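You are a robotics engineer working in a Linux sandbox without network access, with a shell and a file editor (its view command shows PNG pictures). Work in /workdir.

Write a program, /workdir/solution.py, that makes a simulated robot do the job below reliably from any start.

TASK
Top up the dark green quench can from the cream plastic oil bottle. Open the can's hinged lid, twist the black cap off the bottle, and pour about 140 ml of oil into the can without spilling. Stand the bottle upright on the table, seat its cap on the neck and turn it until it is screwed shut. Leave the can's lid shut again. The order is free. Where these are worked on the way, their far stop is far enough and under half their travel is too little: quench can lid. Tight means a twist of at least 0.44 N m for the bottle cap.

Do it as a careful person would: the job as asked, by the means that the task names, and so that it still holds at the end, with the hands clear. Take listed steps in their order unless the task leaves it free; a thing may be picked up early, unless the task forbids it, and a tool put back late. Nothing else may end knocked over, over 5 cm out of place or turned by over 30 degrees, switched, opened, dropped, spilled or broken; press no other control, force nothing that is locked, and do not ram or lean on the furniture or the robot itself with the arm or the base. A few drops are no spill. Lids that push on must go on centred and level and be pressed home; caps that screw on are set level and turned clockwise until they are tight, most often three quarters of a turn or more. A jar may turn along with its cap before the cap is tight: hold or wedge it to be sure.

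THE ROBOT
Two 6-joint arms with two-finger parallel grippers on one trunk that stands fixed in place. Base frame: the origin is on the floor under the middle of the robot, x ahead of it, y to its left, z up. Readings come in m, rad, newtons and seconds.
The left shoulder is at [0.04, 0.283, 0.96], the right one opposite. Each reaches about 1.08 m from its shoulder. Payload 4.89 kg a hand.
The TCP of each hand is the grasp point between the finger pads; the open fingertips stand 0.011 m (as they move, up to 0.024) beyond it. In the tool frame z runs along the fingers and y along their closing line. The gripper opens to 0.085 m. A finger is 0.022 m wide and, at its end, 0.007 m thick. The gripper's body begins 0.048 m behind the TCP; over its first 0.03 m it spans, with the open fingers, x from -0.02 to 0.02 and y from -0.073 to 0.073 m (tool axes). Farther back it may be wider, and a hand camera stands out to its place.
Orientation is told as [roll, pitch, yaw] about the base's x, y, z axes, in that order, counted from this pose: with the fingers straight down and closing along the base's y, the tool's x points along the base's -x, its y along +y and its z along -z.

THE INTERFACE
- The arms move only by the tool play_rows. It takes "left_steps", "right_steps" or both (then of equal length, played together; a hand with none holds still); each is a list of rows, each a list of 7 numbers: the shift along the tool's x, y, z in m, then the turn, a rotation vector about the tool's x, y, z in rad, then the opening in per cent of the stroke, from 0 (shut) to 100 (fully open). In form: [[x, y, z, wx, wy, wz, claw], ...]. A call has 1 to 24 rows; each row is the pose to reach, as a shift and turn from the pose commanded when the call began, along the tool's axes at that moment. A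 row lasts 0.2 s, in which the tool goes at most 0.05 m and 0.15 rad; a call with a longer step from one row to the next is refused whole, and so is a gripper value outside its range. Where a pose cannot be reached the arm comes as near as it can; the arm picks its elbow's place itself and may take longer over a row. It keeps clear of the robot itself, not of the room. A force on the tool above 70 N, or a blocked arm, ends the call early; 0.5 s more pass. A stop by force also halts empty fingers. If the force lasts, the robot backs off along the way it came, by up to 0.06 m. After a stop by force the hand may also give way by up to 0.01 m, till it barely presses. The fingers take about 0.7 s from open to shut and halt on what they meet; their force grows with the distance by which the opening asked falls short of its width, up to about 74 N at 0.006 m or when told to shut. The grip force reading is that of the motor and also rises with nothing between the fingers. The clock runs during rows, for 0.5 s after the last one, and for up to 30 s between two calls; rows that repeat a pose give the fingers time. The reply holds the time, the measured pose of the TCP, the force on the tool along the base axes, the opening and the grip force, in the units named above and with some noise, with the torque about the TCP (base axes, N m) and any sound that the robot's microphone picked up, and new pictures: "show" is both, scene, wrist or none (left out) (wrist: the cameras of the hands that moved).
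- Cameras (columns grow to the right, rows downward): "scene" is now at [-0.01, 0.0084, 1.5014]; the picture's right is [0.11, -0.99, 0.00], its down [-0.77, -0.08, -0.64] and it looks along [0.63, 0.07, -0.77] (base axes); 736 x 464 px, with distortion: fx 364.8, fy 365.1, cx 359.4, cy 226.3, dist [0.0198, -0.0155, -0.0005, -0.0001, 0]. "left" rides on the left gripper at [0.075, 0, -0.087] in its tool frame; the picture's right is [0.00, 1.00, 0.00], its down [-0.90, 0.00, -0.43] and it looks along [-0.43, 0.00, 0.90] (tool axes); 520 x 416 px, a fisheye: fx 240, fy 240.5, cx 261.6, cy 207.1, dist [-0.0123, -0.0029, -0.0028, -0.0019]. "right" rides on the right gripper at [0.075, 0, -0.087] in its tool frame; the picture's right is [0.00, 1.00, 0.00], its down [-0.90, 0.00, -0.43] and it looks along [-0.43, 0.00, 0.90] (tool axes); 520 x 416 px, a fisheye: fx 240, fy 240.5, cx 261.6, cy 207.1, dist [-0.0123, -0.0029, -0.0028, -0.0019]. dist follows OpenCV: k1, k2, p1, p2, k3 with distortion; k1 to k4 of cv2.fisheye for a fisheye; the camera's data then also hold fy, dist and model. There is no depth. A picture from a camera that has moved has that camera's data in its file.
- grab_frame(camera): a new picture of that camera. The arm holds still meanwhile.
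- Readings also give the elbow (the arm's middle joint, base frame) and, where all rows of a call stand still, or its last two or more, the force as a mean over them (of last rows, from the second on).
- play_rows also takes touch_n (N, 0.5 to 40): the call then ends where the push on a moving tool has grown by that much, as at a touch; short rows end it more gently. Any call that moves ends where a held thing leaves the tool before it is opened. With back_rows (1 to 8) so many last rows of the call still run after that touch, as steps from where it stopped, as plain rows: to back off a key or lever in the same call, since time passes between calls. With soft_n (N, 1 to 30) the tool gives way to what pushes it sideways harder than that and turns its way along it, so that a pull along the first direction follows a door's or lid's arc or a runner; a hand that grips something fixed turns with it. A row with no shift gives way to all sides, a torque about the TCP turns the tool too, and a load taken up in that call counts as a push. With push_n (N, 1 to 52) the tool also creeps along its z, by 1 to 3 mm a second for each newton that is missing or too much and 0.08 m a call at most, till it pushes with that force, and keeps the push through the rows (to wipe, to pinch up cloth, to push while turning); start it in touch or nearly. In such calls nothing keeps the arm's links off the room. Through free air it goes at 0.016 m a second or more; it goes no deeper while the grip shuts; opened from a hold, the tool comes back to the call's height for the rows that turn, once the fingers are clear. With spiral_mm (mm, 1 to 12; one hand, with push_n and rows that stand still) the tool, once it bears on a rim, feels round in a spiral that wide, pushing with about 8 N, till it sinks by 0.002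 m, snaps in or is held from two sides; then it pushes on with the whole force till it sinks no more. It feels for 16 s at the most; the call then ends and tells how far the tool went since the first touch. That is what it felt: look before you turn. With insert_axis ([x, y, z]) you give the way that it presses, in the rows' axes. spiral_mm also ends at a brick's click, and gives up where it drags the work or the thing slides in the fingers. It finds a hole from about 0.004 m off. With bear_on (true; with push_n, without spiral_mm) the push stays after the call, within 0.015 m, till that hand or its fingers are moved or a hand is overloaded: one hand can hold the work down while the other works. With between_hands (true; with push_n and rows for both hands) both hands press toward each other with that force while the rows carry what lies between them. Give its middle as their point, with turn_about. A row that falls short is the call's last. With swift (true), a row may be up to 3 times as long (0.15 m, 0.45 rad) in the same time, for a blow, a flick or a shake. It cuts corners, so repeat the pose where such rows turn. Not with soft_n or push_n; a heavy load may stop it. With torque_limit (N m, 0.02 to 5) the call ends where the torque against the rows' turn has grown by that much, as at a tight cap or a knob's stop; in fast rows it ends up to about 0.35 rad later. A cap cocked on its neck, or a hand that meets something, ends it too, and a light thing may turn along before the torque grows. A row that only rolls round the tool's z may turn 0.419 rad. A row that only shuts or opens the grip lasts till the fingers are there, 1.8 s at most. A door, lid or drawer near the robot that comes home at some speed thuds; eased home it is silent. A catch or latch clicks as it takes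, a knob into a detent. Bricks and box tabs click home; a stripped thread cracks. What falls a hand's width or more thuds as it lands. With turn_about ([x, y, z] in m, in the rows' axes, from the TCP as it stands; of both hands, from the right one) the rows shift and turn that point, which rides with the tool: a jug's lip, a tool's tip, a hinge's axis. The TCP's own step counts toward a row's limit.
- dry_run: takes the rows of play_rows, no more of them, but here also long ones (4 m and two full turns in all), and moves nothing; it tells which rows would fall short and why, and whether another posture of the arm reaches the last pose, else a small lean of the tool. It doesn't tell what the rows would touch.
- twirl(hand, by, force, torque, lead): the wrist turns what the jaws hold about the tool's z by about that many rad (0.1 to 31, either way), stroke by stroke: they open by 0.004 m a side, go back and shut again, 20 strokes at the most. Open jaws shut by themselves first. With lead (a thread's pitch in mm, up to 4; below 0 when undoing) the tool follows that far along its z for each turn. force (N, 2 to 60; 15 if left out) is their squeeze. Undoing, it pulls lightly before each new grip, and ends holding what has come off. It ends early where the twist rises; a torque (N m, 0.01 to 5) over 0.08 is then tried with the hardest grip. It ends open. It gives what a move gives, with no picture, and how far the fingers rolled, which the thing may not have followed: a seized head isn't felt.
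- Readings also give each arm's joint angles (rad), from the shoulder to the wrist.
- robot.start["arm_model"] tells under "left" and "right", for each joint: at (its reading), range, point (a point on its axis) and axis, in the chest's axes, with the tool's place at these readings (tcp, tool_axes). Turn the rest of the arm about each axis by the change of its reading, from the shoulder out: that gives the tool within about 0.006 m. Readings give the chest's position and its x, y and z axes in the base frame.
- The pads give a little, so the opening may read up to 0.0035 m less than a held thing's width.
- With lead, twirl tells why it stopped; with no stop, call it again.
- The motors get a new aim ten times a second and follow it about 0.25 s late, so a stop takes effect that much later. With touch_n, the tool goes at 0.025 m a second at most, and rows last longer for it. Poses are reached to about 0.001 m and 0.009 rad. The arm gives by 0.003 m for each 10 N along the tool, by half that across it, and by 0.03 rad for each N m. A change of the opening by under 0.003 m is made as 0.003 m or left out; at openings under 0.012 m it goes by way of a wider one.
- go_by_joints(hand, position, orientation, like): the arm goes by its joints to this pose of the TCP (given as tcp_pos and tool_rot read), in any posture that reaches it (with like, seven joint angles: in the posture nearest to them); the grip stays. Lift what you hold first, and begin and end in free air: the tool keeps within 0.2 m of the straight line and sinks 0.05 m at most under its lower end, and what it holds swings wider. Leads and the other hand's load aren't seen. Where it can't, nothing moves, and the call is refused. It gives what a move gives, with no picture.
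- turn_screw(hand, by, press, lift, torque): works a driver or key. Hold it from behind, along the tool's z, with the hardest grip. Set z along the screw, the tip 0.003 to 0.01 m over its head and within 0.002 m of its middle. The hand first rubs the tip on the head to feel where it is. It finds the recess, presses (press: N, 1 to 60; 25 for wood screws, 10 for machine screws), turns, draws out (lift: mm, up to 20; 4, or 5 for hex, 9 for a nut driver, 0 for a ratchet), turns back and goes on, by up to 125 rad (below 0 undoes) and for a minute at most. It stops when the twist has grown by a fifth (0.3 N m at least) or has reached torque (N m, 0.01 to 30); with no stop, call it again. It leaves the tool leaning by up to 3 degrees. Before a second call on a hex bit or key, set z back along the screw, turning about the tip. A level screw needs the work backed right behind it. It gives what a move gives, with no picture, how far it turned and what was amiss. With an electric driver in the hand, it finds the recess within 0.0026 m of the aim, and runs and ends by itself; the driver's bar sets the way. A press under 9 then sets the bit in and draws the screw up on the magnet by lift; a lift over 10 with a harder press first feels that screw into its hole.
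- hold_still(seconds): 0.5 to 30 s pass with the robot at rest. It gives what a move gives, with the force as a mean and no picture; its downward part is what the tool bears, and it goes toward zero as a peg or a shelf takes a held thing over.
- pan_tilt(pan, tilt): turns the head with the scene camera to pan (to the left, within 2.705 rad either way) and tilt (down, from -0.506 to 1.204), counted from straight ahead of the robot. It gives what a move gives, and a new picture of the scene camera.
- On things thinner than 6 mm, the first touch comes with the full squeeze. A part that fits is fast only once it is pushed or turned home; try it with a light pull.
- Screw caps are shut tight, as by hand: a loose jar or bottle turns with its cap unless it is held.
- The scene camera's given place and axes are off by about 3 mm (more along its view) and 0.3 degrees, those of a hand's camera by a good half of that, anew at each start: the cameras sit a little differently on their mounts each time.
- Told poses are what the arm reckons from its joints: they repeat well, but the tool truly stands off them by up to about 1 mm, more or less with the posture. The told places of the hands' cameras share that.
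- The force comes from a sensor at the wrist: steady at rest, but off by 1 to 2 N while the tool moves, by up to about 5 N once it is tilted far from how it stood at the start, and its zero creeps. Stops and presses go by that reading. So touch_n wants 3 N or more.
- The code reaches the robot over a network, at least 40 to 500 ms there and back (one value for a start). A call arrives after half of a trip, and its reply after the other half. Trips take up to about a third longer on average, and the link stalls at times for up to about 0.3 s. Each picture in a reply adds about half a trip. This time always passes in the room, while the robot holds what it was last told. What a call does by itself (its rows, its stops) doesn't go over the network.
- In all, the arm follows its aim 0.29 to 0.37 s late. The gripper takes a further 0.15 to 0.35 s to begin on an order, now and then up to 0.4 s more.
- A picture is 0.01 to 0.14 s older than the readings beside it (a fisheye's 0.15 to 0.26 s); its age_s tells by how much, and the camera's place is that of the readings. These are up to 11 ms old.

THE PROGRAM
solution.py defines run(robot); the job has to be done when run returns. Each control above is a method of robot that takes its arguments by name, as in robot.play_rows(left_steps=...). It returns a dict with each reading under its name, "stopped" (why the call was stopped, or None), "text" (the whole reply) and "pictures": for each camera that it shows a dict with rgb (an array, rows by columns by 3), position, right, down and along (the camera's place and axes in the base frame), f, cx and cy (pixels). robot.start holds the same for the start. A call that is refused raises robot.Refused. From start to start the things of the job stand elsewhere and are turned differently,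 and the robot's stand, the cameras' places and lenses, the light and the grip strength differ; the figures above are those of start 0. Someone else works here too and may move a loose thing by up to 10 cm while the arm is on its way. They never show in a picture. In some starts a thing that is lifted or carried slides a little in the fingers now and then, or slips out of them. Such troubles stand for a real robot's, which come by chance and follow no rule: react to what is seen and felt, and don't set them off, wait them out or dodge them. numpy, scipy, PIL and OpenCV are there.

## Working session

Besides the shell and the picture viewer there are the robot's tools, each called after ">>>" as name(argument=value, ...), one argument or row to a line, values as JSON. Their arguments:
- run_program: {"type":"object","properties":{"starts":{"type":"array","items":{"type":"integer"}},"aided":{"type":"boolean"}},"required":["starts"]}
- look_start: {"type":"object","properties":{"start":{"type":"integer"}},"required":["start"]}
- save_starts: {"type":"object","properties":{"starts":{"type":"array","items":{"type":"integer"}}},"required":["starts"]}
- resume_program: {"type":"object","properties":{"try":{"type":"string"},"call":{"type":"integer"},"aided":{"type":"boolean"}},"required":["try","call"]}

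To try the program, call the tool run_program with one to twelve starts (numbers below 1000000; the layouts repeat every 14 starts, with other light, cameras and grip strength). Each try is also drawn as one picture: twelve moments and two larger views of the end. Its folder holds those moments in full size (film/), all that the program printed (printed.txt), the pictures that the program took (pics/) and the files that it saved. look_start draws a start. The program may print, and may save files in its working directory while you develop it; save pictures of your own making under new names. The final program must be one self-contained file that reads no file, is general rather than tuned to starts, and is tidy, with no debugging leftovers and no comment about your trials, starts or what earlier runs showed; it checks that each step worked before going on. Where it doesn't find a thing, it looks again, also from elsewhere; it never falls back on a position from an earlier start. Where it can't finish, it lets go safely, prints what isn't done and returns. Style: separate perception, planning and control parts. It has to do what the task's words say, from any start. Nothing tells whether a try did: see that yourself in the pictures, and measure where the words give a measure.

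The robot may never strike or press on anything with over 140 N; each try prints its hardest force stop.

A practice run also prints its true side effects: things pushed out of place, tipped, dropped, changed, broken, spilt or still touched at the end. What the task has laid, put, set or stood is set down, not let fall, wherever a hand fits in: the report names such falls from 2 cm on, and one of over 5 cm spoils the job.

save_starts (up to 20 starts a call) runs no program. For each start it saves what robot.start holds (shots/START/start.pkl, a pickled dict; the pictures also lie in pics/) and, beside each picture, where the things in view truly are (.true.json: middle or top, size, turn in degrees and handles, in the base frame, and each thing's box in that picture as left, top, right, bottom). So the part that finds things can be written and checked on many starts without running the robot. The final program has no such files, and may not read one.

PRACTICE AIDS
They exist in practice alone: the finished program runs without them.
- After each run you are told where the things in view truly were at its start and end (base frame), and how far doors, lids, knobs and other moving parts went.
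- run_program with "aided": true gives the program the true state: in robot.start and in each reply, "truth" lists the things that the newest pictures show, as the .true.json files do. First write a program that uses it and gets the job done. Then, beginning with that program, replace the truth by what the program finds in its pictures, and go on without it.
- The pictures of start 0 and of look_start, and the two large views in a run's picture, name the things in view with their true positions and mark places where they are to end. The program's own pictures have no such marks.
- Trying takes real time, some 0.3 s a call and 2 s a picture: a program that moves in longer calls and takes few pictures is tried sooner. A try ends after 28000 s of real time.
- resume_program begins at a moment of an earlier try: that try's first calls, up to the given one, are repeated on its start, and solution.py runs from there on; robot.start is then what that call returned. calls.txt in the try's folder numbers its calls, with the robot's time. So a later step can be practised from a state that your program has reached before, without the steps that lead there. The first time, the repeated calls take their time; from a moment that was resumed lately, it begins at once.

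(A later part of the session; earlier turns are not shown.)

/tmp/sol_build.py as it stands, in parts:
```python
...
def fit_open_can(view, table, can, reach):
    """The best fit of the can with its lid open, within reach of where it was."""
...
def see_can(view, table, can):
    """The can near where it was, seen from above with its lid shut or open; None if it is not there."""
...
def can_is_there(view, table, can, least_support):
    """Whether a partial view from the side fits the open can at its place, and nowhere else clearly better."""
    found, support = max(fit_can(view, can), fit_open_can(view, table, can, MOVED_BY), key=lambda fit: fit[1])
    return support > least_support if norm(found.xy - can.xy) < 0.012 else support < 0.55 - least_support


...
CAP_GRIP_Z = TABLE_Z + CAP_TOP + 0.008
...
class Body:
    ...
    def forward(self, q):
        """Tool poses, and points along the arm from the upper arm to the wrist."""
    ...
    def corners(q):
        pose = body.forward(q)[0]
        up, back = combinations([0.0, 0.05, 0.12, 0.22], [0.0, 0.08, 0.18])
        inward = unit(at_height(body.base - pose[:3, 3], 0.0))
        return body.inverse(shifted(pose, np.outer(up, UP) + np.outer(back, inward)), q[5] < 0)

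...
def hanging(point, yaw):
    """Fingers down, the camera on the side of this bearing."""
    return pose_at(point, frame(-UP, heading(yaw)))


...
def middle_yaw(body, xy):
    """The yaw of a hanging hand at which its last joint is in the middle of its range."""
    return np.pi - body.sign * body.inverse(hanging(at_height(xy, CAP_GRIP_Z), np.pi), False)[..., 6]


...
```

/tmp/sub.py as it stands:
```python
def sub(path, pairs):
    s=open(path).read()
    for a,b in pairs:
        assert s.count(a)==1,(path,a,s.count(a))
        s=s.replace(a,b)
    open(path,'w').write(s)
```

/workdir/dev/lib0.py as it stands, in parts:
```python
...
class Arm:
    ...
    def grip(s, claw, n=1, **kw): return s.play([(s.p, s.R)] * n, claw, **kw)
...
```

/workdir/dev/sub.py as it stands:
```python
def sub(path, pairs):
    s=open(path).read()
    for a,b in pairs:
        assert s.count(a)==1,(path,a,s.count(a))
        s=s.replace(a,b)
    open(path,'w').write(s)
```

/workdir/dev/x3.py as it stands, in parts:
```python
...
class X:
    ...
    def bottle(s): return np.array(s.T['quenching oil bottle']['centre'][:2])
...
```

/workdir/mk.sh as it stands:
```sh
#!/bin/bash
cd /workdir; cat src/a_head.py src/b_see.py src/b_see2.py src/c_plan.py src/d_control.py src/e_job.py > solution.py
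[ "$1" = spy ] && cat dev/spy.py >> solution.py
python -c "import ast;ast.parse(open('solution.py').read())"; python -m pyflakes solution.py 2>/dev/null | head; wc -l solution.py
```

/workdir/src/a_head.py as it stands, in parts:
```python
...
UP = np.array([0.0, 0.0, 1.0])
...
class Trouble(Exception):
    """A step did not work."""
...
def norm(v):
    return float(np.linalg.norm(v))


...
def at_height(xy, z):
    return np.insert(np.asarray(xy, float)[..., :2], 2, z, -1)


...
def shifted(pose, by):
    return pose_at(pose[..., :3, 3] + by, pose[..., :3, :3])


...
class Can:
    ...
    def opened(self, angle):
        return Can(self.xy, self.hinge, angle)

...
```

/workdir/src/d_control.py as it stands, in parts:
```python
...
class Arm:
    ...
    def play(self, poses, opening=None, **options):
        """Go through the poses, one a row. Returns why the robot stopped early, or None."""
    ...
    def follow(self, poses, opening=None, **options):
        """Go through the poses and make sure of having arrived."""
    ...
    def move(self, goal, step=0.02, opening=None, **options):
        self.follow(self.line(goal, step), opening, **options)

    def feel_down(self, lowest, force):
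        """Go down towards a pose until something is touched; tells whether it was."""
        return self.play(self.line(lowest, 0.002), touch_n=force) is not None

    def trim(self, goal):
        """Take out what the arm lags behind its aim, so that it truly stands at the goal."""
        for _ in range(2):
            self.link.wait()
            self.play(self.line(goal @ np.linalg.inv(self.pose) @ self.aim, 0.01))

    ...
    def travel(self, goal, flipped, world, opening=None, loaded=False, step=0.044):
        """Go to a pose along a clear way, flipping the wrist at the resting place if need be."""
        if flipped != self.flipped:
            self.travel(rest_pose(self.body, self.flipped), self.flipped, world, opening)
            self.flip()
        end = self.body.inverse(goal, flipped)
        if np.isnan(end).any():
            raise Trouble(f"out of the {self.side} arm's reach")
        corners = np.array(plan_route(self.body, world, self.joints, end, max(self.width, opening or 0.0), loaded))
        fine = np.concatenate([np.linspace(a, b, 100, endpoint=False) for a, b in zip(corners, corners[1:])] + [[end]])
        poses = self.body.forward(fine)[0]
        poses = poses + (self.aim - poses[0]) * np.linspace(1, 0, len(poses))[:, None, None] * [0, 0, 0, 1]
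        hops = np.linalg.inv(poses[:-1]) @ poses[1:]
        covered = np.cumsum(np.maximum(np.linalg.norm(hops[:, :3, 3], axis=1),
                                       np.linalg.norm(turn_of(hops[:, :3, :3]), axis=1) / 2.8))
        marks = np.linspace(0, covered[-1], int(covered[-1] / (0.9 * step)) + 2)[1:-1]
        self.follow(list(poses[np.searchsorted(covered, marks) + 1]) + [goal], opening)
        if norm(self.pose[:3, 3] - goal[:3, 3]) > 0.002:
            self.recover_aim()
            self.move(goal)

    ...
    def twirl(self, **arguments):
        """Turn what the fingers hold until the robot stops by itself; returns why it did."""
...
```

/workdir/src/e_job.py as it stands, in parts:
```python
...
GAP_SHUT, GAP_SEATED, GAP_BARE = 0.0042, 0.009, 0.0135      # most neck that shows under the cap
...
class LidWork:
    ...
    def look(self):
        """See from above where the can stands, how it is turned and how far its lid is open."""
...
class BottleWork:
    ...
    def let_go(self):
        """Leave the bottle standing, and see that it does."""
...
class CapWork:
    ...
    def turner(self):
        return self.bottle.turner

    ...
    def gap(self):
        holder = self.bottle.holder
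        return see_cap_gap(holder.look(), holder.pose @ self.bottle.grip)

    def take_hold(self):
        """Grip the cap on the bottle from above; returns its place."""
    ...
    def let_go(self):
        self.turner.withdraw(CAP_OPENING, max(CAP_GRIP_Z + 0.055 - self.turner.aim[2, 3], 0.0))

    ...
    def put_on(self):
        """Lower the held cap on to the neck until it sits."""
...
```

```bash
cd /workdir && cat src/e_job.py
```

```text
# ======================================================================================
# The job. Every step starts from what is seen and felt, so it can be run again after trouble.
# ======================================================================================

MOST_SLIDE = 0.01                   # of the bottle in the fingers, before it is gripped anew
GAP_SHUT, GAP_SEATED, GAP_BARE = 0.0042, 0.009, 0.0135      # most neck that shows under the cap
DRY_TILT = np.radians(60)           # no oil runs before it
SHORT_ML, LEAST_FREEBOARD = 9.0, 0.005


class Station:
    """Both arms, and what is known of the table."""

    def __init__(self, robot):
        self.link, self.world = Link(robot), World()
        self.arms = [Arm(self.link, side) for side in ("left", "right")]

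    def other(self, arm):
        return self.arms[arm is self.arms[0]]

    @property
    def free_arms(self):
        return [arm for arm in self.arms if not arm.holding]

    def go(self, arm, goal, flipped, **options):
        arm.travel(goal, flipped, replace(self.world, spheres=self.other(arm).spheres()), **options)

    def rest(self, keep=None):
        """Take the empty hands, except one to keep, out of the way."""
        for arm in self.free_arms:
            if arm is not keep and not arm.is_at(rest_pose(arm.body, arm.flipped)):
                self.go(arm, rest_pose(arm.body, arm.flipped), arm.flipped, opening=FULL_OPENING)

    @staticmethod
    def best_arm(arms, planner, what):
        """The arm for which the planner finds the best plan, and that plan."""
        plans = []
        for arm in arms:
            with suppress(Trouble):
                plans.append((arm, *planner(arm)))
        return best_plan(plans, what)[:-1]

    def overviews(self):
        """Pictures of the work place, from ever more places."""
        self.rest()
        yield View(self.link.picture("scene"))
        for pan in (0.35, -0.35, 0.0):
            self.link.call("pan_tilt", pan=pan, tilt=0.75)
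            yield View(self.link.picture("scene"))
        for arm in self.free_arms:
            self.rest(keep=arm)
            self.go(arm, hanging([0.5, 0.15 * arm.body.sign, 1.27], np.pi), False)
            yield arm.look()

    def spot(self, finder, what):
        for view in self.overviews():
            xy = finder(view, self.world.table)
            if xy is not None:
                self.note_tins(view)
                return xy
        raise Trouble(f"the {what} is not to be seen standing on the table")

    def note_tins(self, view):
        seen = spot_tins(view, self.world.table)
        self.world.tins = seen + [tin for tin in self.world.tins if all(norm(tin - new) > 0.11 for new in seen)]

    def survey(self):
        world = self.world
        for view in self.overviews():
            world.table = world.table or find_table(view)
            if world.table is None:
                continue
            self.note_tins(view)
            can, bottle = spot_can(view, world.table), spot_bottle(view, world.table)
            world.can = world.can if can is None else Can(can)
            world.bottle = world.bottle if bottle is None else bottle
            if world.can is not None and world.bottle is not None:
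                return
        raise Trouble("the table, the can or the bottle is not to be seen")


class LidWork:
    def __init__(self, station):
        self.station, self.world = station, station.world
        self.touched = False

    def look(self):
        """See from above where the can stands, how it is turned and how far its lid is open."""
        station, world = self.station, self.world
        for nearer in (0.0, 0.02, -0.02):
            can, up = world.can, np.sin(world.can.angle)
            target = at_height(can.xy, LID_Z) + 0.03 * up * heading(can.hinge)
            arm, pose = station.best_arm([arm for arm in station.arms if not (arm.holding and arm.flipped)],
                                         lambda arm: plan_view(arm.body, world, target, 0.2 + 0.05 * up - nearer),
                                         "look at the can")
            station.rest(keep=arm)
            station.go(arm, pose, False)
            seen = see_can(arm.look(), can)
            if seen is None:
                world.can = Can(station.spot(spot_can, "can"), can.hinge, can.angle)
                continue
            moved = norm(seen.xy - can.xy)
            unchanged = seen.angle != 0.0 and moved < 0.006 and abs(wrap(seen.hinge - can.hinge)) < 0.1
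            world.can = (can if unchanged else seen).opened(LID_STOP if seen.angle > LID_FALLS_BACK else seen.angle)
            if moved < 0.04:
                return
        raise Trouble("the can is not to be made out from above")

    def swing(self, planner, opening):
        """Take the knob and lead the lid up, or down."""
        station, world, can = self.station, self.world, self.world.can
        arm, grip = station.best_arm(station.free_arms, lambda arm: planner(arm.body, world), "swing the lid")
        station.rest(keep=arm)
        station.go(arm, backed(grip.pose(can), KNOB_STANDOFF), False, opening=KNOB_OPENING)
        if opening:
            seen, support = fit_can(arm.look(), can)
            if support < 0.45 or norm(seen.knob - can.knob) > 0.004:
                raise Trouble("the knob is no longer where it was")
        goal = grip.widest if opening else 0.0
        try:
            arm.move(grip.pose(can), 0.005, touch_n=8)
            arm.set_opening(2 * KNOB_RADIUS - 0.0016)
            if not arm.opening + 0.0005 < arm.width < 2 * KNOB_RADIUS + 0.003:
                raise Trouble("the fingers missed the knob")
            self.touched = True
            arm.follow([grip.pose(can.opened(a)) for a in np.linspace(can.angle, goal, 41)[1:]], touch_n=18)
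            world.can = can.opened(goal)
        finally:
            arm.withdraw(KNOB_OPENING, KNOB_STANDOFF)
        self.look()

    def open(self):
        self.look()
        if self.world.can.angle == 0.0:
            self.swing(plan_opening, True)
        if self.world.can.angle < np.radians(75):
            raise Trouble("the lid did not stay up")

    def shut(self):
        if not self.touched:
            return
        self.look()
        if self.world.can.angle != 0.0:
            self.swing(plan_closing, False)
        if self.world.can.angle != 0.0:
            raise Trouble("the lid is still up")


class BottleWork:
    def __init__(self, station):
        self.station, self.world = station, station.world
        self.holder, self.turner = station.arms
        self.capped, self.at_bottle = True, False
        self.grip = None            # the bottle's pose in the holder's axes
        self.stand = None           # place and bearing at which it last stood in the hand
        self.bench = None           # place and bearing for the work on its cap

    @property
    def carried(self):
        return self.holder.holding and self.world.bottle is None

    @property
    def has_slid(self):
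        return norm(place(self.grip, GRIP_HEIGHT * UP)) > MOST_SLIDE or abs(self.grip[2, 2]) > 0.1

    def inspect(self, view=None):
        """See how the bottle sits in the fingers."""
        for _ in range(2):
            view = view or self.holder.look()
            if not self.holder.holding:
                raise Trouble("the bottle is not in the hand")
            grip, view = see_held_bottle(view, self.holder.pose, self.capped), None
            if grip is not None:
                self.grip = grip
                return
        raise Trouble("the bottle is not to be made out in the hand")

    def withdraw(self):
        self.at_bottle = False
        self.holder.withdraw(FULL_OPENING, BOTTLE_STANDOFF)

    def find(self):
        """With the hand out of the way, see roughly where the bottle stands."""
        if self.at_bottle:
            self.withdraw()
        xy = self.station.spot(spot_bottle, "bottle")
        if self.world.bottle is None or norm(xy - self.world.bottle) > 0.015:
            self.world.bottle = xy

    def take(self):
        """Grip the standing bottle from the side, looking again as the hand comes near."""
        station, world = self.station, self.world
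        if self.holder.holding:
            return
        self.find()
        holder, self.bench, facing = station.best_arm(
            station.free_arms, lambda arm: plan_handling(arm.body, station.other(arm).body, world), "handle the bottle")
        self.holder, self.turner = holder, station.other(holder)
        outside = backed(self.hold(facing), BOTTLE_STANDOFF)
        station.go(holder, outside, True, opening=FULL_OPENING)
        try:
            for leeway, standoff in ((0.025, 0.06), (0.008, 0.0)):
                planned, seen = world.bottle, see_standing_bottle(holder.look(), world.bottle, 0.12, self.capped)
                if seen is None:
                    raise Trouble("the bottle is not before the hand")
                world.bottle = seen
                if norm(seen - planned) > leeway:
                    raise Trouble("the bottle is no longer where it was")
                holder.move(backed(self.hold(facing), standoff), 0.012)
        except Trouble:
            holder.move(outside)
            raise
        self.at_bottle = True
        self.close(facing)

    def hold(self, facing):
        return level(at_height(self.world.bottle, TABLE_Z + GRIP_HEIGHT), facing)

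    def close(self, facing):
        """Centre the open fingers on the standing bottle, and shut them."""
        holder = self.holder
        between = see_held_bottle(holder.look(), holder.pose, self.capped)
        if between is None:
            raise Trouble("the bottle is not between the fingers")
        self.world.bottle = place(holder.pose @ between, 0.15 * UP)[:2]
        holder.move(self.hold(facing), 0.01)
        holder.set_opening(0.0)
        self.stand = (self.world.bottle, facing)
        self.inspect()

    def lift(self):
        """Have the bottle off the table, in a good grip."""
        for _ in range(4):
            self.take()
            if not self.carried:
                self.world.bottle = None
                self.holder.move(shifted(self.holder.aim, CARRY_LIFT * UP), 0.01)
            self.inspect()
            if not self.has_slid:
                return
            print("The bottle has slid in the fingers; gripping it anew.")
            self.set_down(*self.stand)
        raise Trouble("the bottle keeps sliding in the fingers")

    def set_down(self, xy, facing):
        """Carry the bottle to a place, stand it there by touch, and grip it anew."""
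        holder = self.holder
        over = shifted(standing_hand(xy, facing, self.grip), CARRY_LIFT * UP)
        if norm(over[:2, 3] - holder.aim[:2, 3]) > 0.02:
            self.station.go(holder, over, True, loaded=True, step=0.025)
        for _ in range(3):
            with suppress(Trouble):
                self.inspect()
            down = standing_hand(xy, facing, self.grip)
            holder.move(shifted(down, max(holder.aim[2, 3] - down[2, 3], 0.0) * UP), 0.01)
            if holder.feel_down(shifted(down, -0.01 * UP), 4) and holder.pose[2, 3] < down[2, 3] + 0.004:
                break
        else:
            raise Trouble("the bottle did not meet the table")
        self.world.bottle = np.array(xy)
        holder.set_opening(FULL_OPENING)
        self.close(facing)

    def to_bench(self):
        """Have the bottle standing in the hand where the other hand can work on its cap."""
        self.take()
        xy, facing = self.bench
        if self.carried or norm(self.stand[0] - xy) > 0.04 or self.stand[1] != facing:
            if not self.carried:
                self.lift()
            self.set_down(xy, facing)

    def let_go(self):
        """Leave the bottle standing, and see that it does."""
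        if self.carried:
            self.set_down(*self.stand)
        if self.holder.holding:
            self.station.rest()
            self.withdraw()
            if see_standing_bottle(self.holder.look(), self.world.bottle, 0.03, self.capped) is not None:
                return
        if self.at_bottle or self.stand is not None:
            self.find()


class CapWork:
    def __init__(self, station, bottle):
        self.station, self.world, self.bottle = station, station.world, bottle
        self.tight = True
        self.seat = None            # the turner's pose as the cap came off, counted from the bottle's place

    @property
    def turner(self):
        return self.bottle.turner

    def locate(self):
        """The place of the cap, or of the open mouth, from two views from above."""
        xy, seen = self.world.bottle, []
        for pose in cap_views(xy, middle_yaw(self.turner.body, xy)):
            self.station.go(self.turner, pose, False)
            seen.append(see_bottle_top(self.turner.look(), xy, self.bottle.capped))
        seen = [found for found in seen if found is not None and norm(found - xy) < 0.012]
        if not seen:
            raise Trouble("the bottle's top is not to be made out")
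        return np.mean(seen, 0)

    def gap(self):
        holder = self.bottle.holder
        return see_cap_gap(holder.look(), holder.pose @ self.bottle.grip)

    def take_hold(self):
        """Grip the cap on the bottle from above; returns its place."""
        turner = self.turner
        xy = self.locate()
        top = hanging(at_height(xy, CAP_GRIP_Z), middle_yaw(turner.body, xy))
        turner.move(shifted(top, 0.045 * UP), opening=CAP_OPENING)
        turner.move(top, 0.005, touch_n=8)
        turner.trim(top)
        turner.set_opening(0.0)
        if abs(turner.width - 2 * CAP_RADIUS) > 0.003:
            raise Trouble("the fingers missed the cap")
        return xy

    def let_go(self):
        self.turner.withdraw(CAP_OPENING, max(CAP_GRIP_Z + 0.055 - self.turner.aim[2, 3], 0.0))

    def unscrew(self):
        if not self.bottle.capped:
            return
        self.bottle.to_bench()
        turner = self.turner
        try:
            xy = self.take_hold()
            self.tight = False
            stopped = turner.twirl(by=-8.0, force=40, torque=2.0, lead=-3.0)
            if "come off" not in stopped:
                raise Trouble(f"the cap did not come off ({stopped})")
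            self.seat = shifted(turner.aim, -at_height(xy, 0.0))
            turner.move(shifted(turner.aim, 0.045 * UP), 0.008)
        except Trouble:
            self.let_go()
            raise
        finally:
            self.bottle.capped = not turner.holding and self.gap() < GAP_BARE
        if not turner.holding:
            self.let_go()
            raise Trouble("the cap slipped out of the fingers")

    def put_on(self):
        """Lower the held cap on to the neck until it sits."""
        turner = self.turner
        if not turner.holding:
            raise Trouble("the cap is not in the hand")
        seat = shifted(self.seat, at_height(self.locate(), 0.0))
        turner.move(shifted(seat, 0.045 * UP))
        turner.move(shifted(seat, 0.015 * UP), 0.01)
        turner.trim(shifted(seat, 0.015 * UP))
        turner.feel_down(shifted(turner.aim, -0.028 * UP), 5)
        if self.gap() > GAP_SEATED:
            turner.play([turner.aim] * 2, push_n=8, spiral_mm=5)
        if self.gap() > GAP_SEATED:
            turner.move(shifted(turner.aim, 0.045 * UP), 0.008)
            raise Trouble("the cap did not go on to the neck")
        self.bottle.capped = True

    def screw_on(self):
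        if self.tight:
            return
        self.bottle.to_bench()
        try:
            if self.bottle.capped:
                self.take_hold()
            else:
                self.put_on()
            stopped = self.turner.twirl(by=8.0, force=30, torque=0.8, lead=3.0)
        finally:
            if self.bottle.capped:
                self.let_go()
        if "torque asked" not in stopped:
            raise Trouble(f"the cap did not get tight ({stopped})")
        if self.gap() > GAP_SHUT:
            self.unscrew()
            raise Trouble("the cap had jammed short of home")
        self.tight = True


class PourWork:
    def __init__(self, station, lid, bottle):
        self.station, self.world, self.lid, self.bottle = station, station.world, lid, bottle
        self.first_depths, self.poured = [], 0.0
        self.way, self.tilt, self.farthest = None, 0.0, 0.0
        self.can_in_doubt = False

    def pose(self, tilt):
        return self.way.pose(self.world.can.xy, tilt, place(self.bottle.grip, BOTTLE_HEIGHT * UP))

    def approach(self):
        """Bring the upright bottle beside the can, with the other hand out of the way."""
        station, world, bottle = self.station, self.world, self.bottle
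        if self.can_in_doubt:
            bottle.to_bench()
            self.lid.look()
            self.can_in_doubt = False
        bottle.take()
        holder, turner = bottle.holder, bottle.turner
        self.way, _ = plan_pour(holder.body, world)
        if not bottle.carried:
            busy = pour_sweep(holder.body, shifted(holder.aim, CARRY_LIFT * UP), self.way, world.can.xy)
            station.go(turner, plan_wait(turner.body, world, busy), False)
        bottle.lift()
        station.go(holder, self.way.lookout(world.can.xy), True, loaded=True, step=0.025)
        view = holder.look()
        self.can_in_doubt = norm(fit_open_can(view, world.can, 0.11)[0].xy - world.can.xy) > 0.012
        if self.can_in_doubt:
            raise Trouble("the can is no longer where it was")
        self.check_grip(view)
        holder.move(self.pose(0.0))

    def check_grip(self, view):
        self.bottle.inspect(view)
        if self.bottle.has_slid:
            raise Trouble("the bottle has slid in the fingers")

    def tilt_to(self, tilt):
        tilts = np.linspace(self.tilt, tilt, int(abs(tilt - self.tilt) / np.radians(4)) + 2)[1:]
        self.tilt = max(self.tilt, tilt)
        self.bottle.holder.follow([self.pose(t) for t in tilts])
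        self.tilt = tilt

    def gauge(self):
        """With no oil running, measure the level in the can."""
        depths, highest = [], max(DRY_TILT, self.farthest - np.radians(12))
        for tilt in sorted(highest - np.radians([0, 4, 8]), key=lambda tilt: abs(tilt - self.tilt)):
            self.tilt_to(tilt)
            self.station.link.wait(1.0)
            view = self.bottle.holder.look()
            self.check_grip(view)
            depths.append(see_oil_depth(view, self.world.can))
        depths = [depth for depth in depths if depth is not None]
        if len(depths) < 2:
            self.can_in_doubt = True
            raise Trouble("the oil's level is not to be made out")
        self.first_depths = self.first_depths or depths
        self.poured = self.ml_at(np.median(depths))

    def ml_at(self, depth):
        return (np.median(self.first_depths) - depth) * ML_PER_M

    def dose(self):
        """Tilt on step by step while watching the level, and tilt back in time."""
        self.tilt_to(max(self.tilt, self.farthest - np.radians(2)))
        log, step, missed = [], 0.0, False
        while step is not None:
            if self.tilt + step > MOST_TILT:
                raise Trouble("the bottle gives no more oil")
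            self.farthest = self.tilt = self.tilt + step
            view = self.bottle.holder.glance(self.pose(self.tilt))
            depth = see_oil_depth(view, self.world.can)
            if depth is None and not missed:
                step, missed = 0.0, True
                continue
            if depth is None or depth < LEAST_FREEBOARD:
                raise Trouble("the oil's level is out of sight or too near the rim")
            if self.ml_at(depth) < 5.0:
                self.first_depths.append(depth)
            log.append((self.station.link.readings["time_s"], self.ml_at(depth)))
            step, missed = plan_tilt_step(log, self.poured), False
            if step is not None:
                self.check_grip(view)

    def pour(self):
        self.approach()
        try:
            self.gauge()
            for _ in range(3):
                if self.poured < TARGET_ML - SHORT_ML:
                    self.dose()
                    self.gauge()
        finally:
            self.tilt_to(0.0)
            self.bottle.holder.move(self.way.lookout(self.world.can.xy))
        if self.poured < TARGET_ML - SHORT_ML:
            raise Trouble(f"only {self.poured:.0f} ml are in the can")


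def attempt(name, step, tries):
    for _ in range(tries):
        try:
            step()
            return True
        except Trouble as trouble:
            print(f"Trouble while trying to {name}: {trouble}.")
    return False


def run(robot):
    station = Station(robot)
    lid, bottle = LidWork(station), BottleWork(station)
    cap, oil = CapWork(station, bottle), PourWork(station, lid, bottle)
    filling = [("find the can and the bottle", station.survey, 2), ("open the lid", lid.open, 4),
               ("take the cap off", cap.unscrew, 6), ("pour the oil", oil.pour, 8)]
    tidying = [("screw the cap shut", cap.screw_on, 6), ("leave the bottle standing", bottle.let_go, 3),
               ("shut the lid", lid.shut, 4), ("draw the hands clear", station.rest, 2)]
    undone = [name for name, _, _ in dropwhile(lambda step: attempt(*step), filling)]
    undone += [step[0] for step in tidying if not attempt(*step)]
    print(f"Poured about {oil.poured:.0f} ml.", "Not done: " + "; ".join(undone) + "." if undone else "The job is done.")
```

```bash
cd /workdir && python - <<'EOF'
import sys; sys.path.insert(0,'dev')
from sub import sub
sub('src/e_job.py', [
("seen = see_can(arm.look(), can)", "seen = see_can(arm.look(), world.table, can)"),
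("""            arm.follow([grip.pose(can.opened(a)) for a in np.linspace(can.angle, goal, 41)[1:]], touch_n=18)
""", """            angles = goal + (can.angle - goal) * (1 - np.sin(np.linspace(0, np.pi / 2, 61)[1:]))
            arm.follow([grip.pose(can.opened(angle)) for angle in angles], touch_n=18)
"""),
("""        self.can_in_doubt = False

    def pose""", """        self.can_in_doubt, self.least_support = False, 0.4

    def pose"""),
("""            self.lid.look()
            self.can_in_doubt = False
""", """            self.lid.look()
            self.can_in_doubt, self.least_support = False, 0.0
"""),
("""        self.can_in_doubt = norm(fit_open_can(view, world.can, 0.11)[0].xy - world.can.xy) > 0.012
""", """        self.can_in_doubt = not can_is_there(view, world.table, world.can, self.least_support)
"""),
("""    def take_hold(self):""", """    def take_hold(self, raised):"""),
("top = hanging(at_height(xy, CAP_GRIP_Z), middle_yaw(turner.body, xy))", "top = hanging(at_height(xy, CAP_GRIP_Z + raised), middle_yaw(turner.body, xy))"),
("xy = self.take_hold()", "xy = self.take_hold(0.0)"),
("""        turner.move(shifted(seat, 0.015 * UP), 0.01)
        turner.trim(shifted(seat, 0.015 * UP))
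        turner.feel_down(shifted(turner.aim, -0.028 * UP), 5)
        if self.gap() > GAP_SEATED:
            turner.play([turner.aim] * 2, push_n=8, spiral_mm=5)
        if self.gap() > GAP_SEATED:
            turner.move(shifted(turner.aim, 0.045 * UP), 0.008)
            raise Trouble("the cap did not go on to the neck")
        self.bottle.capped = True
""", """        turner.trim(shifted(seat, 0.025 * UP))
        turner.feel_down(shifted(turner.aim, -0.06 * UP), 5)
        if self.gap() > GAP_SEATED:
            turner.play([turner.aim] * 2, push_n=8, spiral_mm=5)
            if self.gap() > GAP_SEATED:
                turner.move(shifted(seat, 0.045 * UP), 0.008)
                raise Trouble("the cap did not go on to the neck")
        self.bottle.capped = True
        self.let_go()
"""),
("""        try:
            if self.bottle.capped:
                self.take_hold()
            else:
                self.put_on()
            stopped = self.turner.twirl(by=8.0, force=30, torque=0.8, lead=3.0)
        finally:
            if self.bottle.capped:
                self.let_go()
""", """        if not self.bottle.capped:
            self.put_on()
        try:
            self.take_hold(0.002)
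            stopped = self.turner.twirl(by=8.0, force=30, torque=0.8, lead=3.0)
        finally:
            self.let_go()
"""),
])
EOF
grep -h "cap in hand" runs/016*/printed.txt | cut -c1-150 | head -40; ./mk.sh spy
```

```text
   #43 78s see_bottle_top [ 0.5 -0.8] cap in hand [74.4  0.8 71.2] tilt 0
   #46 84s see_bottle_top [ 1.3 -0.9] cap in hand [74.5 -0.2 70.8] tilt 0
   #270 450s see_bottle_top [ 0.2 -0.7] cap in hand [ 0.4  0.3 -4.2] tilt 1
   #273 455s see_bottle_top [ 0.9 -1. ] cap in hand [ 0.1  0.4 -4.1] tilt 1
   #43 93s see_bottle_top [0.5 0.1] cap in hand [76.   0.5 70.7] tilt 0
   #46 99s see_bottle_top [-0.3  0.5] cap in hand [74.3  1.  70.3] tilt 0
   #137 298s see_bottle_top [-0.2  0.4] cap in hand [-1.3 -0.2 10.2] tilt 1
   #140 304s see_bottle_top [-1.   0.9] cap in hand [-0.7  0.  10.4] tilt 0
   #43 73s see_bottle_top [-0.3  0. ] cap in hand [76.1 -0.8 70.3] tilt 0
   #46 78s see_bottle_top [ 0.2 -0.4] cap in hand [75.3  1.  70.6] tilt 0
   #139 245s see_bottle_top [-0.2 -0.6] cap in hand [ 0.4  0.5 16.5] tilt 1
   #142 250s see_bottle_top [ 0.1 -0.6] cap in hand [-0.1 -0.5 16.4] tilt 0
   #63 114s see_bottle_top [0.5 1. ] cap in hand [75.8  0.  70.5] tilt 0
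   #66 120s see_bottle_top [0.8 0.3] cap in hand [75.5  1.2 70.1] tilt 0
   #159 291s see_bottle_top [-0.2  0.6] cap in hand [-0.4  0.2 15.9] tilt 1
   #162 296s see_bottle_top [0.2 0.2] cap in hand [ 0.2 -0.  15.9] tilt 1
   #45 96s see_bottle_top [ 0.5 -0.1] cap in hand [75.4 -0.1 71. ] tilt 0
   #48 103s see_bottle_top [ 0.2 -0.1] cap in hand [75.6  0.6 70.3] tilt 0
   #134 282s see_bottle_top [0.1 0.1] cap in hand [ 0.1 -0.3 16.1] tilt 0
   #137 288s see_bottle_top [-0.3 -0. ] cap in hand [ 1.   0.3 15.5] tilt 0
   #61 105s see_bottle_top [-0.3 -0.3] cap in hand [76.1  0.8 70.5] tilt 0
   #64 110s see_bottle_top [-0.1 -0.6] cap in hand [74.3  1.2 71.2] tilt 0
   #220 394s see_bottle_top [0.1 0.5] cap in hand [ 0.3  0.1 14.2] tilt 1
   #224 400s see_bottle_top [-0.   0.4] cap in hand [-0.6  0.1 12. ] tilt 1
1827 solution.py
```

>>> run_program(
  starts=[13,18,19,20,21,22],
  aided=true,
)

```text
start 13: the program ran to its end; ended at 418 s after 204 calls; force stops 0; side effects: none; picture: runs/017_start13/film.png
truly, at the start (base frame, m): quench can lid middle [0.571, -0.185, 0.976], turned to -0.0 degrees (shut 0.0, open 105.0); quenching oil bottle middle [0.583, 0.057, 0.889], turned 110.0 degrees; oil quench can middle [0.571, -0.187, 0.88], turned -170.0 degrees; welding table top [0.773, 0.01, 0.79], turned -90.0 degrees; bottle cap middle [0.583, 0.057, 0.983], turned 110.0 degrees
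truly, at the end (base frame, m): quench can lid middle [0.57, -0.185, 0.976], turned to -0.0 degrees (shut 0.0, open 105.0); quenching oil bottle middle [0.585, 0.061, 0.889], turned 105.0 degrees; oil quench can middle [0.571, -0.187, 0.88], turned -170.0 degrees; welding table top [0.773, 0.01, 0.79], turned -90.0 degrees; bottle cap middle [0.585, 0.061, 0.983], turned 168.0 degrees
truly, parts that move: quench can lid turns from 0 (shut) to 105 (open) degrees: -0 at the start, -0 to 105 on the way, -0 at the end
   #100 201s plan_tilt_step ml 125 step 0.19
   #101 202s plan_tilt_step ml 132 step 0.00
   #102 204s plan_tilt_step ml 137 step 0.00
   #103 206s plan_tilt_step ml 140 step 0.00
   #104 207s plan_tilt_step ml 144 step 0.00
   #105 209s plan_tilt_step ml 146 step 0.00
   #106 211s plan_tilt_step ml 148 step 0.00
   #107 212s plan_tilt_step NONE 151
   #111 217s see_held_bottle grip [-0.3 -0.1  0.9] pitch -1.4 err [ 0.6 -1.2 -0.6]
   #111 217s see_oil_depth 14.06
   #115 221s see_held_bottle grip [-0.4 -0.   0.8] pitch -1.3 err [ 0.6 -1.  -0.6]
   #115 221s see_oil_depth 14.51
   #119 226s see_held_bottle grip [-0.3  0.1  0.9] pitch -1.4 err [ 0.7 -1.3 -0.1]
   #119 226s see_oil_depth 14.26
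   #121 232s == screw the cap shut
   #124 236s see_held_bottle grip [-0.5 -0.   0.6] pitch -1.3 err [ 0.2 -0.4  0. ]
   #127 245s [play_rows] ["stopped in row 10 (left hand): the force on the tool changed by as much as was asked; the commanded pose now lies on the row's line, as far along as the tool got"]
   #131 249s see_held_bottle grip [-0.7  0.5 -0.5] pitch -1.7 err [-0.  -0.4 -0.2]
   #136 255s see_held_bottle grip [0.4 0.1 1.5] pitch -0.8 err [-0.1 -1.3 -0.2]
   #139 260s see_bottle_top [-0.4 -0.2] cap in hand [ 0.2  0.1 11.5] tilt 0
   #142 265s see_bottle_top [ 0.5 -0.3] cap in hand [-0.5  0.1 11.3] tilt 0
   #149 282s [play_rows] ["stopped in row 16 (right hand): the force on the tool changed by as much as was asked; the commanded pose now lies on the row's line, as far along as the tool got"]
   #151 283s see_cap_gap 15.0 cap [  0.   2. 107.]
   #152 288s [play_rows] ['the right tool went since the first touch: [-0.001, -0.0017, -0.0094]', 'stopped in row 2 (right hand): it sank and bears again, or is held from two sides; the commanded pose is now the measured one']
   #154 290s see_cap_gap 5.4 cap [ 0.  0. 98.]
   #161 303s see_bottle_top [-0.4 -1. ] cap in hand [74.9 -0.4 67.2] tilt 0
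   #164 308s see_bottle_top [ 0.2 -0.5] cap in hand [75.5 -0.6 66.8] tilt 0
   #173 351s [twirl] ['fingers rolled: 4.765', 'strokes: 4', 'stopped: the twist at the wrist rose to the torque asked for']
   #179 358s see_cap_gap 2.4 cap [ 0. -1. 95.]
   #179 358s == leave the bottle standing
   #185 369s see_standing_bottle [-0.9  0.5]
   #185 369s == shut the lid
   #190 377s see_can ('[-0.8 -2. ]', 'hinge 0.7 angle 105.2 true 105.0')
   #203 414s see_can ('[-0.2 -1.4]', 'hinge 0.4 angle 0.0 true -0.0')
   #203 414s == draw the hands clear
Poured about 145 ml. The job is done.

start 18: the program ran to its end; ended at 462 s after 238 calls; force stops 0; side effects: none; picture: runs/017_start18/film.png
truly, at the start (base frame, m): quench can lid middle [0.736, -0.297, 0.976], turned to -0.0 degrees (shut 0.0, open 105.0); quenching oil bottle middle [0.708, -0.113, 0.889], turned 161.0 degrees; oil quench can middle [0.736, -0.295, 0.88], turned 11.0 degrees; welding table top [0.723, 0.01, 0.79], turned -90.0 degrees
truly, at the end (base frame, m): quench can lid middle [0.736, -0.297, 0.976], turned to -0.0 degrees (shut 0.0, open 105.0); quenching oil bottle middle [0.643, -0.079, 0.889], turned -176.0 degrees; oil quench can middle [0.736, -0.295, 0.88], turned 11.0 degrees; welding table top [0.723, 0.01, 0.79], turned -90.0 degrees
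truly, parts that move: quench can lid turns from 0 (shut) to 105 (open) degrees: -0 at the start, -0 to 105 on the way, -0 at the end
l 14 step 1.40
   #129 236s plan_tilt_step ml 37 step 1.40
   #130 238s plan_tilt_step ml 59 step 0.59
   #131 239s plan_tilt_step ml 84 step 0.00
   #132 241s plan_tilt_step ml 96 step 0.02
   #133 242s plan_tilt_step ml 105 step 0.40
   #134 244s plan_tilt_step ml 113 step 0.33
   #135 246s plan_tilt_step ml 123 step 0.01
   #136 247s plan_tilt_step ml 130 step 0.00
   #137 249s plan_tilt_step ml 132 step 0.15
   #138 251s plan_tilt_step ml 139 step 0.00
   #139 252s plan_tilt_step ml 138 step 0.06
   #140 254s plan_tilt_step ml 141 step 0.24
   #141 255s plan_tilt_step ml 143 step 0.20
   #142 257s plan_tilt_step NONE 149
   #146 261s see_held_bottle grip [-2.4 -0.1 -1. ] pitch -0.5 err [ 0.8 -0.7 -0.7]
   #146 261s see_oil_depth 14.52
   #150 266s see_held_bottle grip [-2.5 -0.  -0.9] pitch -0.4 err [ 0.  -0.6 -0.5]
   #150 266s see_oil_depth 14.70
   #154 270s see_held_bottle grip [-2.5 -0.1 -0.8] pitch -0.6 err [ 0.3 -0.2 -0.7]
   #154 270s see_oil_depth 14.24
   #156 276s == screw the cap shut
   #160 285s see_held_bottle grip [-2.1 -0.1 -0.6] pitch -1.2 err [0.3 0.6 0.1]
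   #163 294s [play_rows] ["stopped in row 11 (right hand): the force on the tool changed by as much as was asked; the commanded pose now lies on the row's line, as far along as the tool got"]
   #167 298s see_held_bottle grip [-2.7  0.2 -2. ] pitch -0.9 err [-1.   0.  -0.4]
   #172 303s see_held_bottle grip [ 0.2 -0.3  0.8] pitch -0.2 err [ 0.2  0.2 -0.4]
   #175 307s see_bottle_top [-0.6  0.7] cap in hand [ 0.3  0.1 14.6] tilt 1
   #178 312s see_bottle_top [-0.6 -0. ] cap in hand [-0.4 -0.   9.8] tilt 0
   #185 329s [play_rows] ["stopped in row 20 (left hand): the force on the tool changed by as much as was asked; the commanded pose now lies on the row's line, as far along as the tool got"]
   #187 330s see_cap_gap 7.4 cap [ 0.  0. 98.]
   #194 344s see_bottle_top [-0.3 -0.1] cap in hand [74.4  0.8 66.1] tilt 0
   #197 349s see_bottle_top [-0.6  0. ] cap in hand [74.  -0.9 66.5] tilt 0
   #206 392s [twirl] ['fingers rolled: 4.817', 'strokes: 4', 'stopped: the twist at the wrist rose to the torque asked for']
   #212 398s see_cap_gap 2.4 cap [-1.  0. 95.]
   #212 398s == leave the bottle standing
   #218 409s see_standing_bottle [-0.1  0.8]
   #218 409s == shut the lid
   #224 421s see_can ('[2.5 0.4]', 'hinge 2.9 angle 103.3 true 105.0')
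   #237 458s see_can ('[-0.8 -0.6]', 'hinge 0.1 angle 0.0 true -0.0')
   #237 458s == draw the hands clear
Poured about 138 ml. The job is done.

start 19: the program ran to its end; ended at 417 s after 200 calls; force stops 0; side effects: none; picture: runs/017_start19/film.png
truly, at the start (base frame, m): quench can lid middle [0.734, -0.261, 0.976], turned to -0.0 degrees (shut 0.0, open 105.0); quenching oil bottle middle [0.519, 0.108, 0.889], turned 33.0 degrees; oil quench can middle [0.735, -0.263, 0.88], turned -163.0 degrees; welding table top [0.723, 0.01, 0.79], turned -90.0 degrees; bottle cap middle [0.519, 0.108, 0.983], turned 33.0 degrees
truly, at the end (base frame, m): quench can lid middle [0.734, -0.262, 0.976], turned to -0.0 degrees (shut 0.0, open 105.0); quenching oil bottle middle [0.507, 0.107, 0.889], turned 34.0 degrees; oil quench can middle [0.735, -0.264, 0.88], turned -164.0 degrees; welding table top [0.723, 0.01, 0.79], turned -90.0 degrees; bottle cap middle [0.507, 0.107, 0.983], turned 92.0 degrees
truly, parts that move: quench can lid turns from 0 (shut) to 105 (open) degrees: -0 at the start, -0 to 105 on the way, -0 at the end
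plan_tilt_step ml -0 step 2.20
   #92 187s plan_tilt_step ml 14 step 1.40
   #93 189s plan_tilt_step ml 22 step 1.40
   #94 191s plan_tilt_step ml 36 step 1.40
   #95 193s plan_tilt_step ml 60 step 1.06
   #96 195s plan_tilt_step ml 84 step 0.00
   #97 196s plan_tilt_step ml 93 step 0.29
   #98 198s plan_tilt_step ml 108 step 0.23
   #99 200s plan_tilt_step ml 119 step 0.00
   #100 202s plan_tilt_step ml 125 step 0.11
   #101 204s plan_tilt_step ml 128 step 0.27
   #102 205s plan_tilt_step ml 135 step 0.08
   #103 207s plan_tilt_step ml 139 step 0.00
   #104 209s plan_tilt_step ml 142 step 0.00
   #105 210s plan_tilt_step NONE 146
   #109 215s see_held_bottle grip [-0.2  0.3  0.4] pitch 0.6 err [-0.2  0.1 -1.2]
   #109 215s see_oil_depth 14.63
   #113 220s see_held_bottle grip [-0.1  0.1  0.6] pitch 0.4 err [-0.2  0.3 -0.6]
   #113 220s see_oil_depth 14.54
   #117 224s see_held_bottle grip [-0.1  0.3  0.5] pitch 0.4 err [-0.5 -0.1 -0.5]
   #117 224s see_oil_depth 14.63
   #119 231s == screw the cap shut
   #122 236s see_held_bottle grip [ 0.1 -0.1  1.7] pitch -1.3 err [ 0.7  0.7 -0.2]
   #125 245s [play_rows] ["stopped in row 11 (right hand): the force on the tool changed by as much as was asked; the commanded pose now lies on the row's line, as far along as the tool got"]
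   #129 250s see_held_bottle grip [-0.5  0.4 -1.4] pitch -1.7 err [ 0.6  0.5 -0.1]
   #134 256s see_held_bottle grip [0.5 0.1 1.3] pitch -1.0 err [0.1 1.  0.2]
   #137 260s see_bottle_top [0.  0.5] cap in hand [ 0.3 -0.4 15.8] tilt 0
   #140 265s see_bottle_top [ 0.2 -0. ] cap in hand [ 0.9 -0.1 16.5] tilt 0
   #147 282s [play_rows] ["stopped in row 19 (left hand): the force on the tool changed by as much as was asked; the commanded pose now lies on the row's line, as far along as the tool got"]
   #149 283s see_cap_gap 4.8 cap [ 0.  0. 98.]
   #156 297s see_bottle_top [-1.   0.5] cap in hand [74.5  0.3 67.4] tilt 0
   #159 303s see_bottle_top [-0.7  0.3] cap in hand [74.8 -0.5 67.3] tilt 0
   #168 347s [twirl] ['fingers rolled: 4.73', 'strokes: 4', 'stopped: the twist at the wrist rose to the torque asked for']
   #174 354s see_cap_gap 2.2 cap [ 0.  0. 95.]
   #174 354s == leave the bottle standing
   #180 364s see_standing_bottle [-0.9  0.6]
   #180 364s == shut the lid
   #186 377s see_can ('[-0.6 -0.8]', 'hinge 0.1 angle 105.4 true 105.0')
   #199 413s see_can ('[-0.6 -0.5]', 'hinge -0.6 angle 0.0 true -0.0')
   #199 413s == draw the hands clear
Poured about 132 ml. The job is done.

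start 20: the program ran to its end; ended at 428 s after 210 calls; force stops 0; side effects: none; picture: runs/017_start20/film.png
truly, at the start (base frame, m): quench can lid middle [0.889, -0.145, 0.976], turned to -0.0 degrees (shut 0.0, open 105.0); quenching oil bottle middle [0.542, 0.04, 0.889], turned -13.0 degrees; oil quench can middle [0.891, -0.146, 0.88], turned -131.0 degrees; welding table top [0.773, -0.04, 0.79], turned -90.0 degrees; bottle cap middle [0.542, 0.04, 0.983], turned -13.0 degrees
truly, at the end (base frame, m): quench can lid middle [0.889, -0.145, 0.976], turned to -0.0 degrees (shut 0.0, open 105.0); quenching oil bottle middle [0.54, 0.038, 0.889], turned -11.0 degrees; oil quench can middle [0.891, -0.146, 0.88], turned -131.0 degrees; welding table top [0.773, -0.04, 0.79], turned -90.0 degrees
truly, parts that move: quench can lid turns from 0 (shut) to 105 (open) degrees: -0 at the start, -0 to 105 on the way, -0 at the end
tilt_step ml 34 step 1.40
   #98 196s plan_tilt_step ml 52 step 1.14
   #99 197s plan_tilt_step ml 78 step 0.16
   #100 199s plan_tilt_step ml 92 step 0.00
   #101 201s plan_tilt_step ml 104 step 0.19
   #102 202s plan_tilt_step ml 112 step 0.19
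   #103 204s plan_tilt_step ml 118 step 0.27
   #104 205s plan_tilt_step ml 127 step 0.07
   #105 207s plan_tilt_step ml 132 step 0.00
   #106 208s plan_tilt_step ml 138 step 0.00
   #107 210s plan_tilt_step ml 142 step 0.00
   #108 212s plan_tilt_step ml 144 step 0.00
   #109 213s plan_tilt_step ml 145 step 0.01
   #110 215s plan_tilt_step ml 147 step 0.20
   #111 216s plan_tilt_step NONE 150
   #115 220s see_held_bottle grip [-0.2  0.4  0.2] pitch 0.1 err [ 0.3  0.6 -0.6]
   #115 220s see_oil_depth 14.66
   #119 225s see_held_bottle grip [-0.2  0.3  0.4] pitch 0.1 err [0.3 0.9 0.3]
   #119 225s see_oil_depth 14.94
   #123 229s see_held_bottle grip [-0.2  0.5  0.1] pitch 0.2 err [ 0.2  0.4 -0.5]
   #123 229s see_oil_depth 14.87
   #125 235s == screw the cap shut
   #128 240s see_held_bottle grip [-0.   0.   1.2] pitch -1.0 err [ 1.3  1.  -0.3]
   #131 248s [play_rows] ["stopped in row 11 (right hand): the force on the tool changed by as much as was asked; the commanded pose now lies on the row's line, as far along as the tool got"]
   #135 252s see_held_bottle grip [-0.9  0.  -1.8] pitch -1.4 err [0.2 0.  0.3]
   #140 258s see_held_bottle grip [0.4 0.  2.2] pitch -1.2 err [1.1 1.5 0.3]
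   #143 263s see_bottle_top [-0.5  0.3] cap in hand [ 0.2  0.5 16.7] tilt 1
   #146 268s see_bottle_top [-0.8 -0.1] cap in hand [-1.1  0.5 16.5] tilt 1
   #153 284s [play_rows] ["stopped in row 18 (left hand): the force on the tool changed by as much as was asked; the commanded pose now lies on the row's line, as far along as the tool got"]
   #155 286s see_cap_gap 6.4 cap [ 0.  0. 98.]
   #162 299s see_bottle_top [-1.3  0.4] cap in hand [75.1  1.3 67.4] tilt 0
   #165 304s see_bottle_top [-1.3 -0.2] cap in hand [74.5 -0.1 67.1] tilt 0
   #174 346s [twirl] ['fingers rolled: 4.398', 'strokes: 4', 'stopped: the twist at the wrist rose to the torque asked for']
   #180 352s see_cap_gap 2.6 cap [-1.  0. 95.]
   #180 352s == leave the bottle standing
   #187 363s see_standing_bottle [-0.4  1. ]
   #187 363s == shut the lid
   #193 379s see_can ('[0.3 0.1]', 'hinge -0.3 angle 105.3 true 105.0')
   #208 421s see_can ('[-0.2  0.3]', 'hinge -0.0 angle 0.0 true -0.0')
   #208 421s == draw the hands clear
Poured about 134 ml. The job is done.

start 21: the program ran to its end; ended at 56 s after 31 calls; force stops 0; side effects: none; picture: runs/017_start21/film.png
truly, at the start (base frame, m): quench can lid middle [0.829, -0.263, 0.976], turned to -0.0 degrees (shut 0.0, open 105.0); quenching oil bottle middle [0.701, 0.049, 0.889], turned -127.0 degrees; oil quench can middle [0.831, -0.262, 0.88], turned -70.0 degrees; welding table top [0.822, -0.24, 0.79], turned -90.0 degrees; bottle cap middle [0.701, 0.049, 0.983], turned -127.0 degrees
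truly, at the end (base frame, m): quench can lid middle [0.894, -0.239, 1.035], turned to 95.0 degrees (shut 0.0, open 105.0); quenching oil bottle middle [0.701, 0.049, 0.889], turned -127.0 degrees; oil quench can middle [0.831, -0.262, 0.88], turned -70.0 degrees; welding table top [0.822, -0.24, 0.79], turned -90.0 degrees
truly, parts that move: quench can lid turns from 0 (shut) to 105 (open) degrees: -0 at the start, -0 to 95 on the way, 95 at the end
   #0 0s == find the can and the bottle
   #4 6s spot_can [19.1 -2.3] at [ 849.6 -264.3]
   #4 6s spot_bottle [8.7 3.8] at [709.7  52.8]
   #4 6s == open the lid
   #7 12s see_can ('[ 1.  -0.3]', 'hinge -0.2 angle 0.0 true -0.0')
Trouble while trying to open the lid: play_rows was refused: row 1 steps farther than a row can; nothing moved.
Trouble while trying to open the lid: play_rows was refused: row 1 steps farther than a row can; nothing moved.
Trouble while trying to open the lid: play_rows was refused: row 1 steps farther than a row can; nothing moved.
Trouble while trying to open the lid: play_rows was refused: row 1 steps farther than a row can; nothing moved.
   #21 49s == screw the cap shut
   #21 49s == leave the bottle standing
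   #21 49s == shut the lid
Trouble while trying to shut the lid: play_rows was refused: row 1 steps farther than a row can; nothing moved.
Trouble while trying to shut the lid: play_rows was refused: row 1 steps farther than a row can; nothing moved.
Trouble while trying to shut the lid: play_rows was refused: row 1 steps farther than a row can; nothing moved.
Trouble while trying to shut the lid: play_rows was refused: row 1 steps farther than a row can; nothing moved.
   #21 49s == draw the hands clear
Poured about 0 ml. Not done: open the lid; take the cap off; pour the oil; shut the lid.

start 22: the program ran to its end; ended at 436 s after 201 calls; force stops 0; side effects: none; picture: runs/017_start22/film.png
truly, at the start (base frame, m): quench can lid middle [0.579, -0.275, 0.976], turned to -0.0 degrees (shut 0.0, open 105.0); quenching oil bottle middle [0.543, -0.001, 0.889], turned 134.0 degrees; oil quench can middle [0.579, -0.277, 0.88], turned 178.0 degrees; welding table top [0.723, -0.04, 0.79], turned -90.0 degrees; bottle cap middle [0.543, -0.001, 0.983], turned 134.0 degrees
truly, at the end (base frame, m): quench can lid middle [0.579, -0.275, 0.976], turned to -0.0 degrees (shut 0.0, open 105.0); quenching oil bottle middle [0.542, 0.004, 0.889], turned 125.0 degrees; oil quench can middle [0.579, -0.277, 0.88], turned 178.0 degrees; welding table top [0.723, -0.04, 0.79], turned -90.0 degrees; bottle cap middle [0.542, 0.004, 0.983], turned -177.0 degrees
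truly, parts that move: quench can lid turns from 0 (shut) to 105 (open) degrees: -0 at the start, -0 to 105 on the way, -0 at the end
tilt_step ml 3 step 2.20
   #93 201s plan_tilt_step ml 35 step 1.40
   #94 203s plan_tilt_step ml 66 step 0.49
   #95 205s plan_tilt_step ml 90 step 0.00
   #96 207s plan_tilt_step ml 107 step 0.00
   #97 208s plan_tilt_step ml 120 step 0.00
   #98 210s plan_tilt_step ml 126 step 0.01
   #99 212s plan_tilt_step ml 133 step 0.03
   #100 214s plan_tilt_step ml 135 step 0.14
   #101 216s plan_tilt_step ml 139 step 0.13
   #102 218s plan_tilt_step ml 143 step 0.00
   #103 219s plan_tilt_step ml 144 step 0.03
   #104 221s plan_tilt_step ml 145 step 0.20
   #105 223s plan_tilt_step ml 146 step 0.20
   #106 225s plan_tilt_step NONE 149
   #110 230s see_held_bottle grip [ 0.2 -0.1  1.8] pitch -1.0 err [ 0.4 -0.6  0.3]
   #110 230s see_oil_depth 13.44
   #114 235s see_held_bottle grip [0.2 0.2 1.8] pitch -1.0 err [ 0.4 -0.3  0.2]
   #114 235s see_oil_depth 13.06
   #118 240s see_held_bottle grip [ 0.2 -0.   2.1] pitch -1.1 err [ 1.5 -0.9 -0.1]
   #118 240s see_oil_depth 12.94
   #120 246s == screw the cap shut
   #123 250s see_held_bottle grip [0.2 0.2 1.8] pitch -1.3 err [ 0.3 -0.9  0.7]
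   #126 260s [play_rows] ["stopped in row 10 (left hand): the force on the tool changed by as much as was asked; the commanded pose now lies on the row's line, as far along as the tool got"]
   #130 264s see_held_bottle grip [-0.4 -0.1 -0.5] pitch -1.9 err [ 1.1 -0.1  0.2]
   #135 271s see_held_bottle grip [1.  0.2 1.5] pitch -1.3 err [ 1.2 -1.2  0.6]
   #138 276s see_bottle_top [-0.2  0.1] cap in hand [-0.6 -0.8 16.1] tilt 0
   #142 283s see_bottle_top [-0.1 -0.2] cap in hand [ 0.3 -0.9 15.5] tilt 0
   #149 301s [play_rows] ["stopped in row 18 (right hand): the force on the tool changed by as much as was asked; the commanded pose now lies on the row's line, as far along as the tool got"]
   #151 302s see_cap_gap 5.6 cap [ 0.  0. 98.]
   #158 317s see_bottle_top [-0.1 -0. ] cap in hand [75.7  0.4 66.9] tilt 0
   #161 322s see_bottle_top [-0.3 -0.4] cap in hand [75.2  1.  66.6] tilt 0
   #170 367s [twirl] ['fingers rolled: 4.852', 'strokes: 4', 'stopped: the twist at the wrist rose to the torque asked for']
   #176 374s see_cap_gap 2.4 cap [-1.  0. 95.]
   #176 374s == leave the bottle standing
   #182 385s see_standing_bottle [1.  0.1]
   #182 385s == shut the lid
   #186 393s see_can ('[-0.2 -0.6]', 'hinge -0.0 angle 105.0 true 105.0')
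   #199 431s see_can ('[-0.2 -0.1]', 'hinge -0.2 angle 0.0 true -0.0')
   #199 431s == draw the hands clear
Poured about 147 ml. The job is done.
```

```bash
cd /workdir && cat runs/017_start21/calls.txt | cut -c1-260 | sed -n 15,26p
```

```text
15 30.1 s hold_still
16 34.8 s play_rows
17 39.4 s play_rows
18 44.1 s play_rows
19 46.2 s play_rows
20 47.3 s hold_still
21 48.6 s play_rows
22 53.9 s play_rows
23 55.8 s play_rows
```

```bash
cd /workdir && python - <<'EOF'
import sys; sys.path.insert(0,'dev')
from sub import sub
sub('src/d_control.py', [
("""        fine = np.concatenate([np.linspace(a, b, 100, endpoint=False) for a, b in zip(corners, corners[1:])] + [[end]])
        poses = self.body.forward(fine)[0]
""", """        poses = self.body.forward(np.concatenate([np.linspace(a, b, 1000) for a, b in zip(corners, corners[1:])]))[0]
"""),
])
EOF
./mk.sh spy
```

```text
1826 solution.py
```

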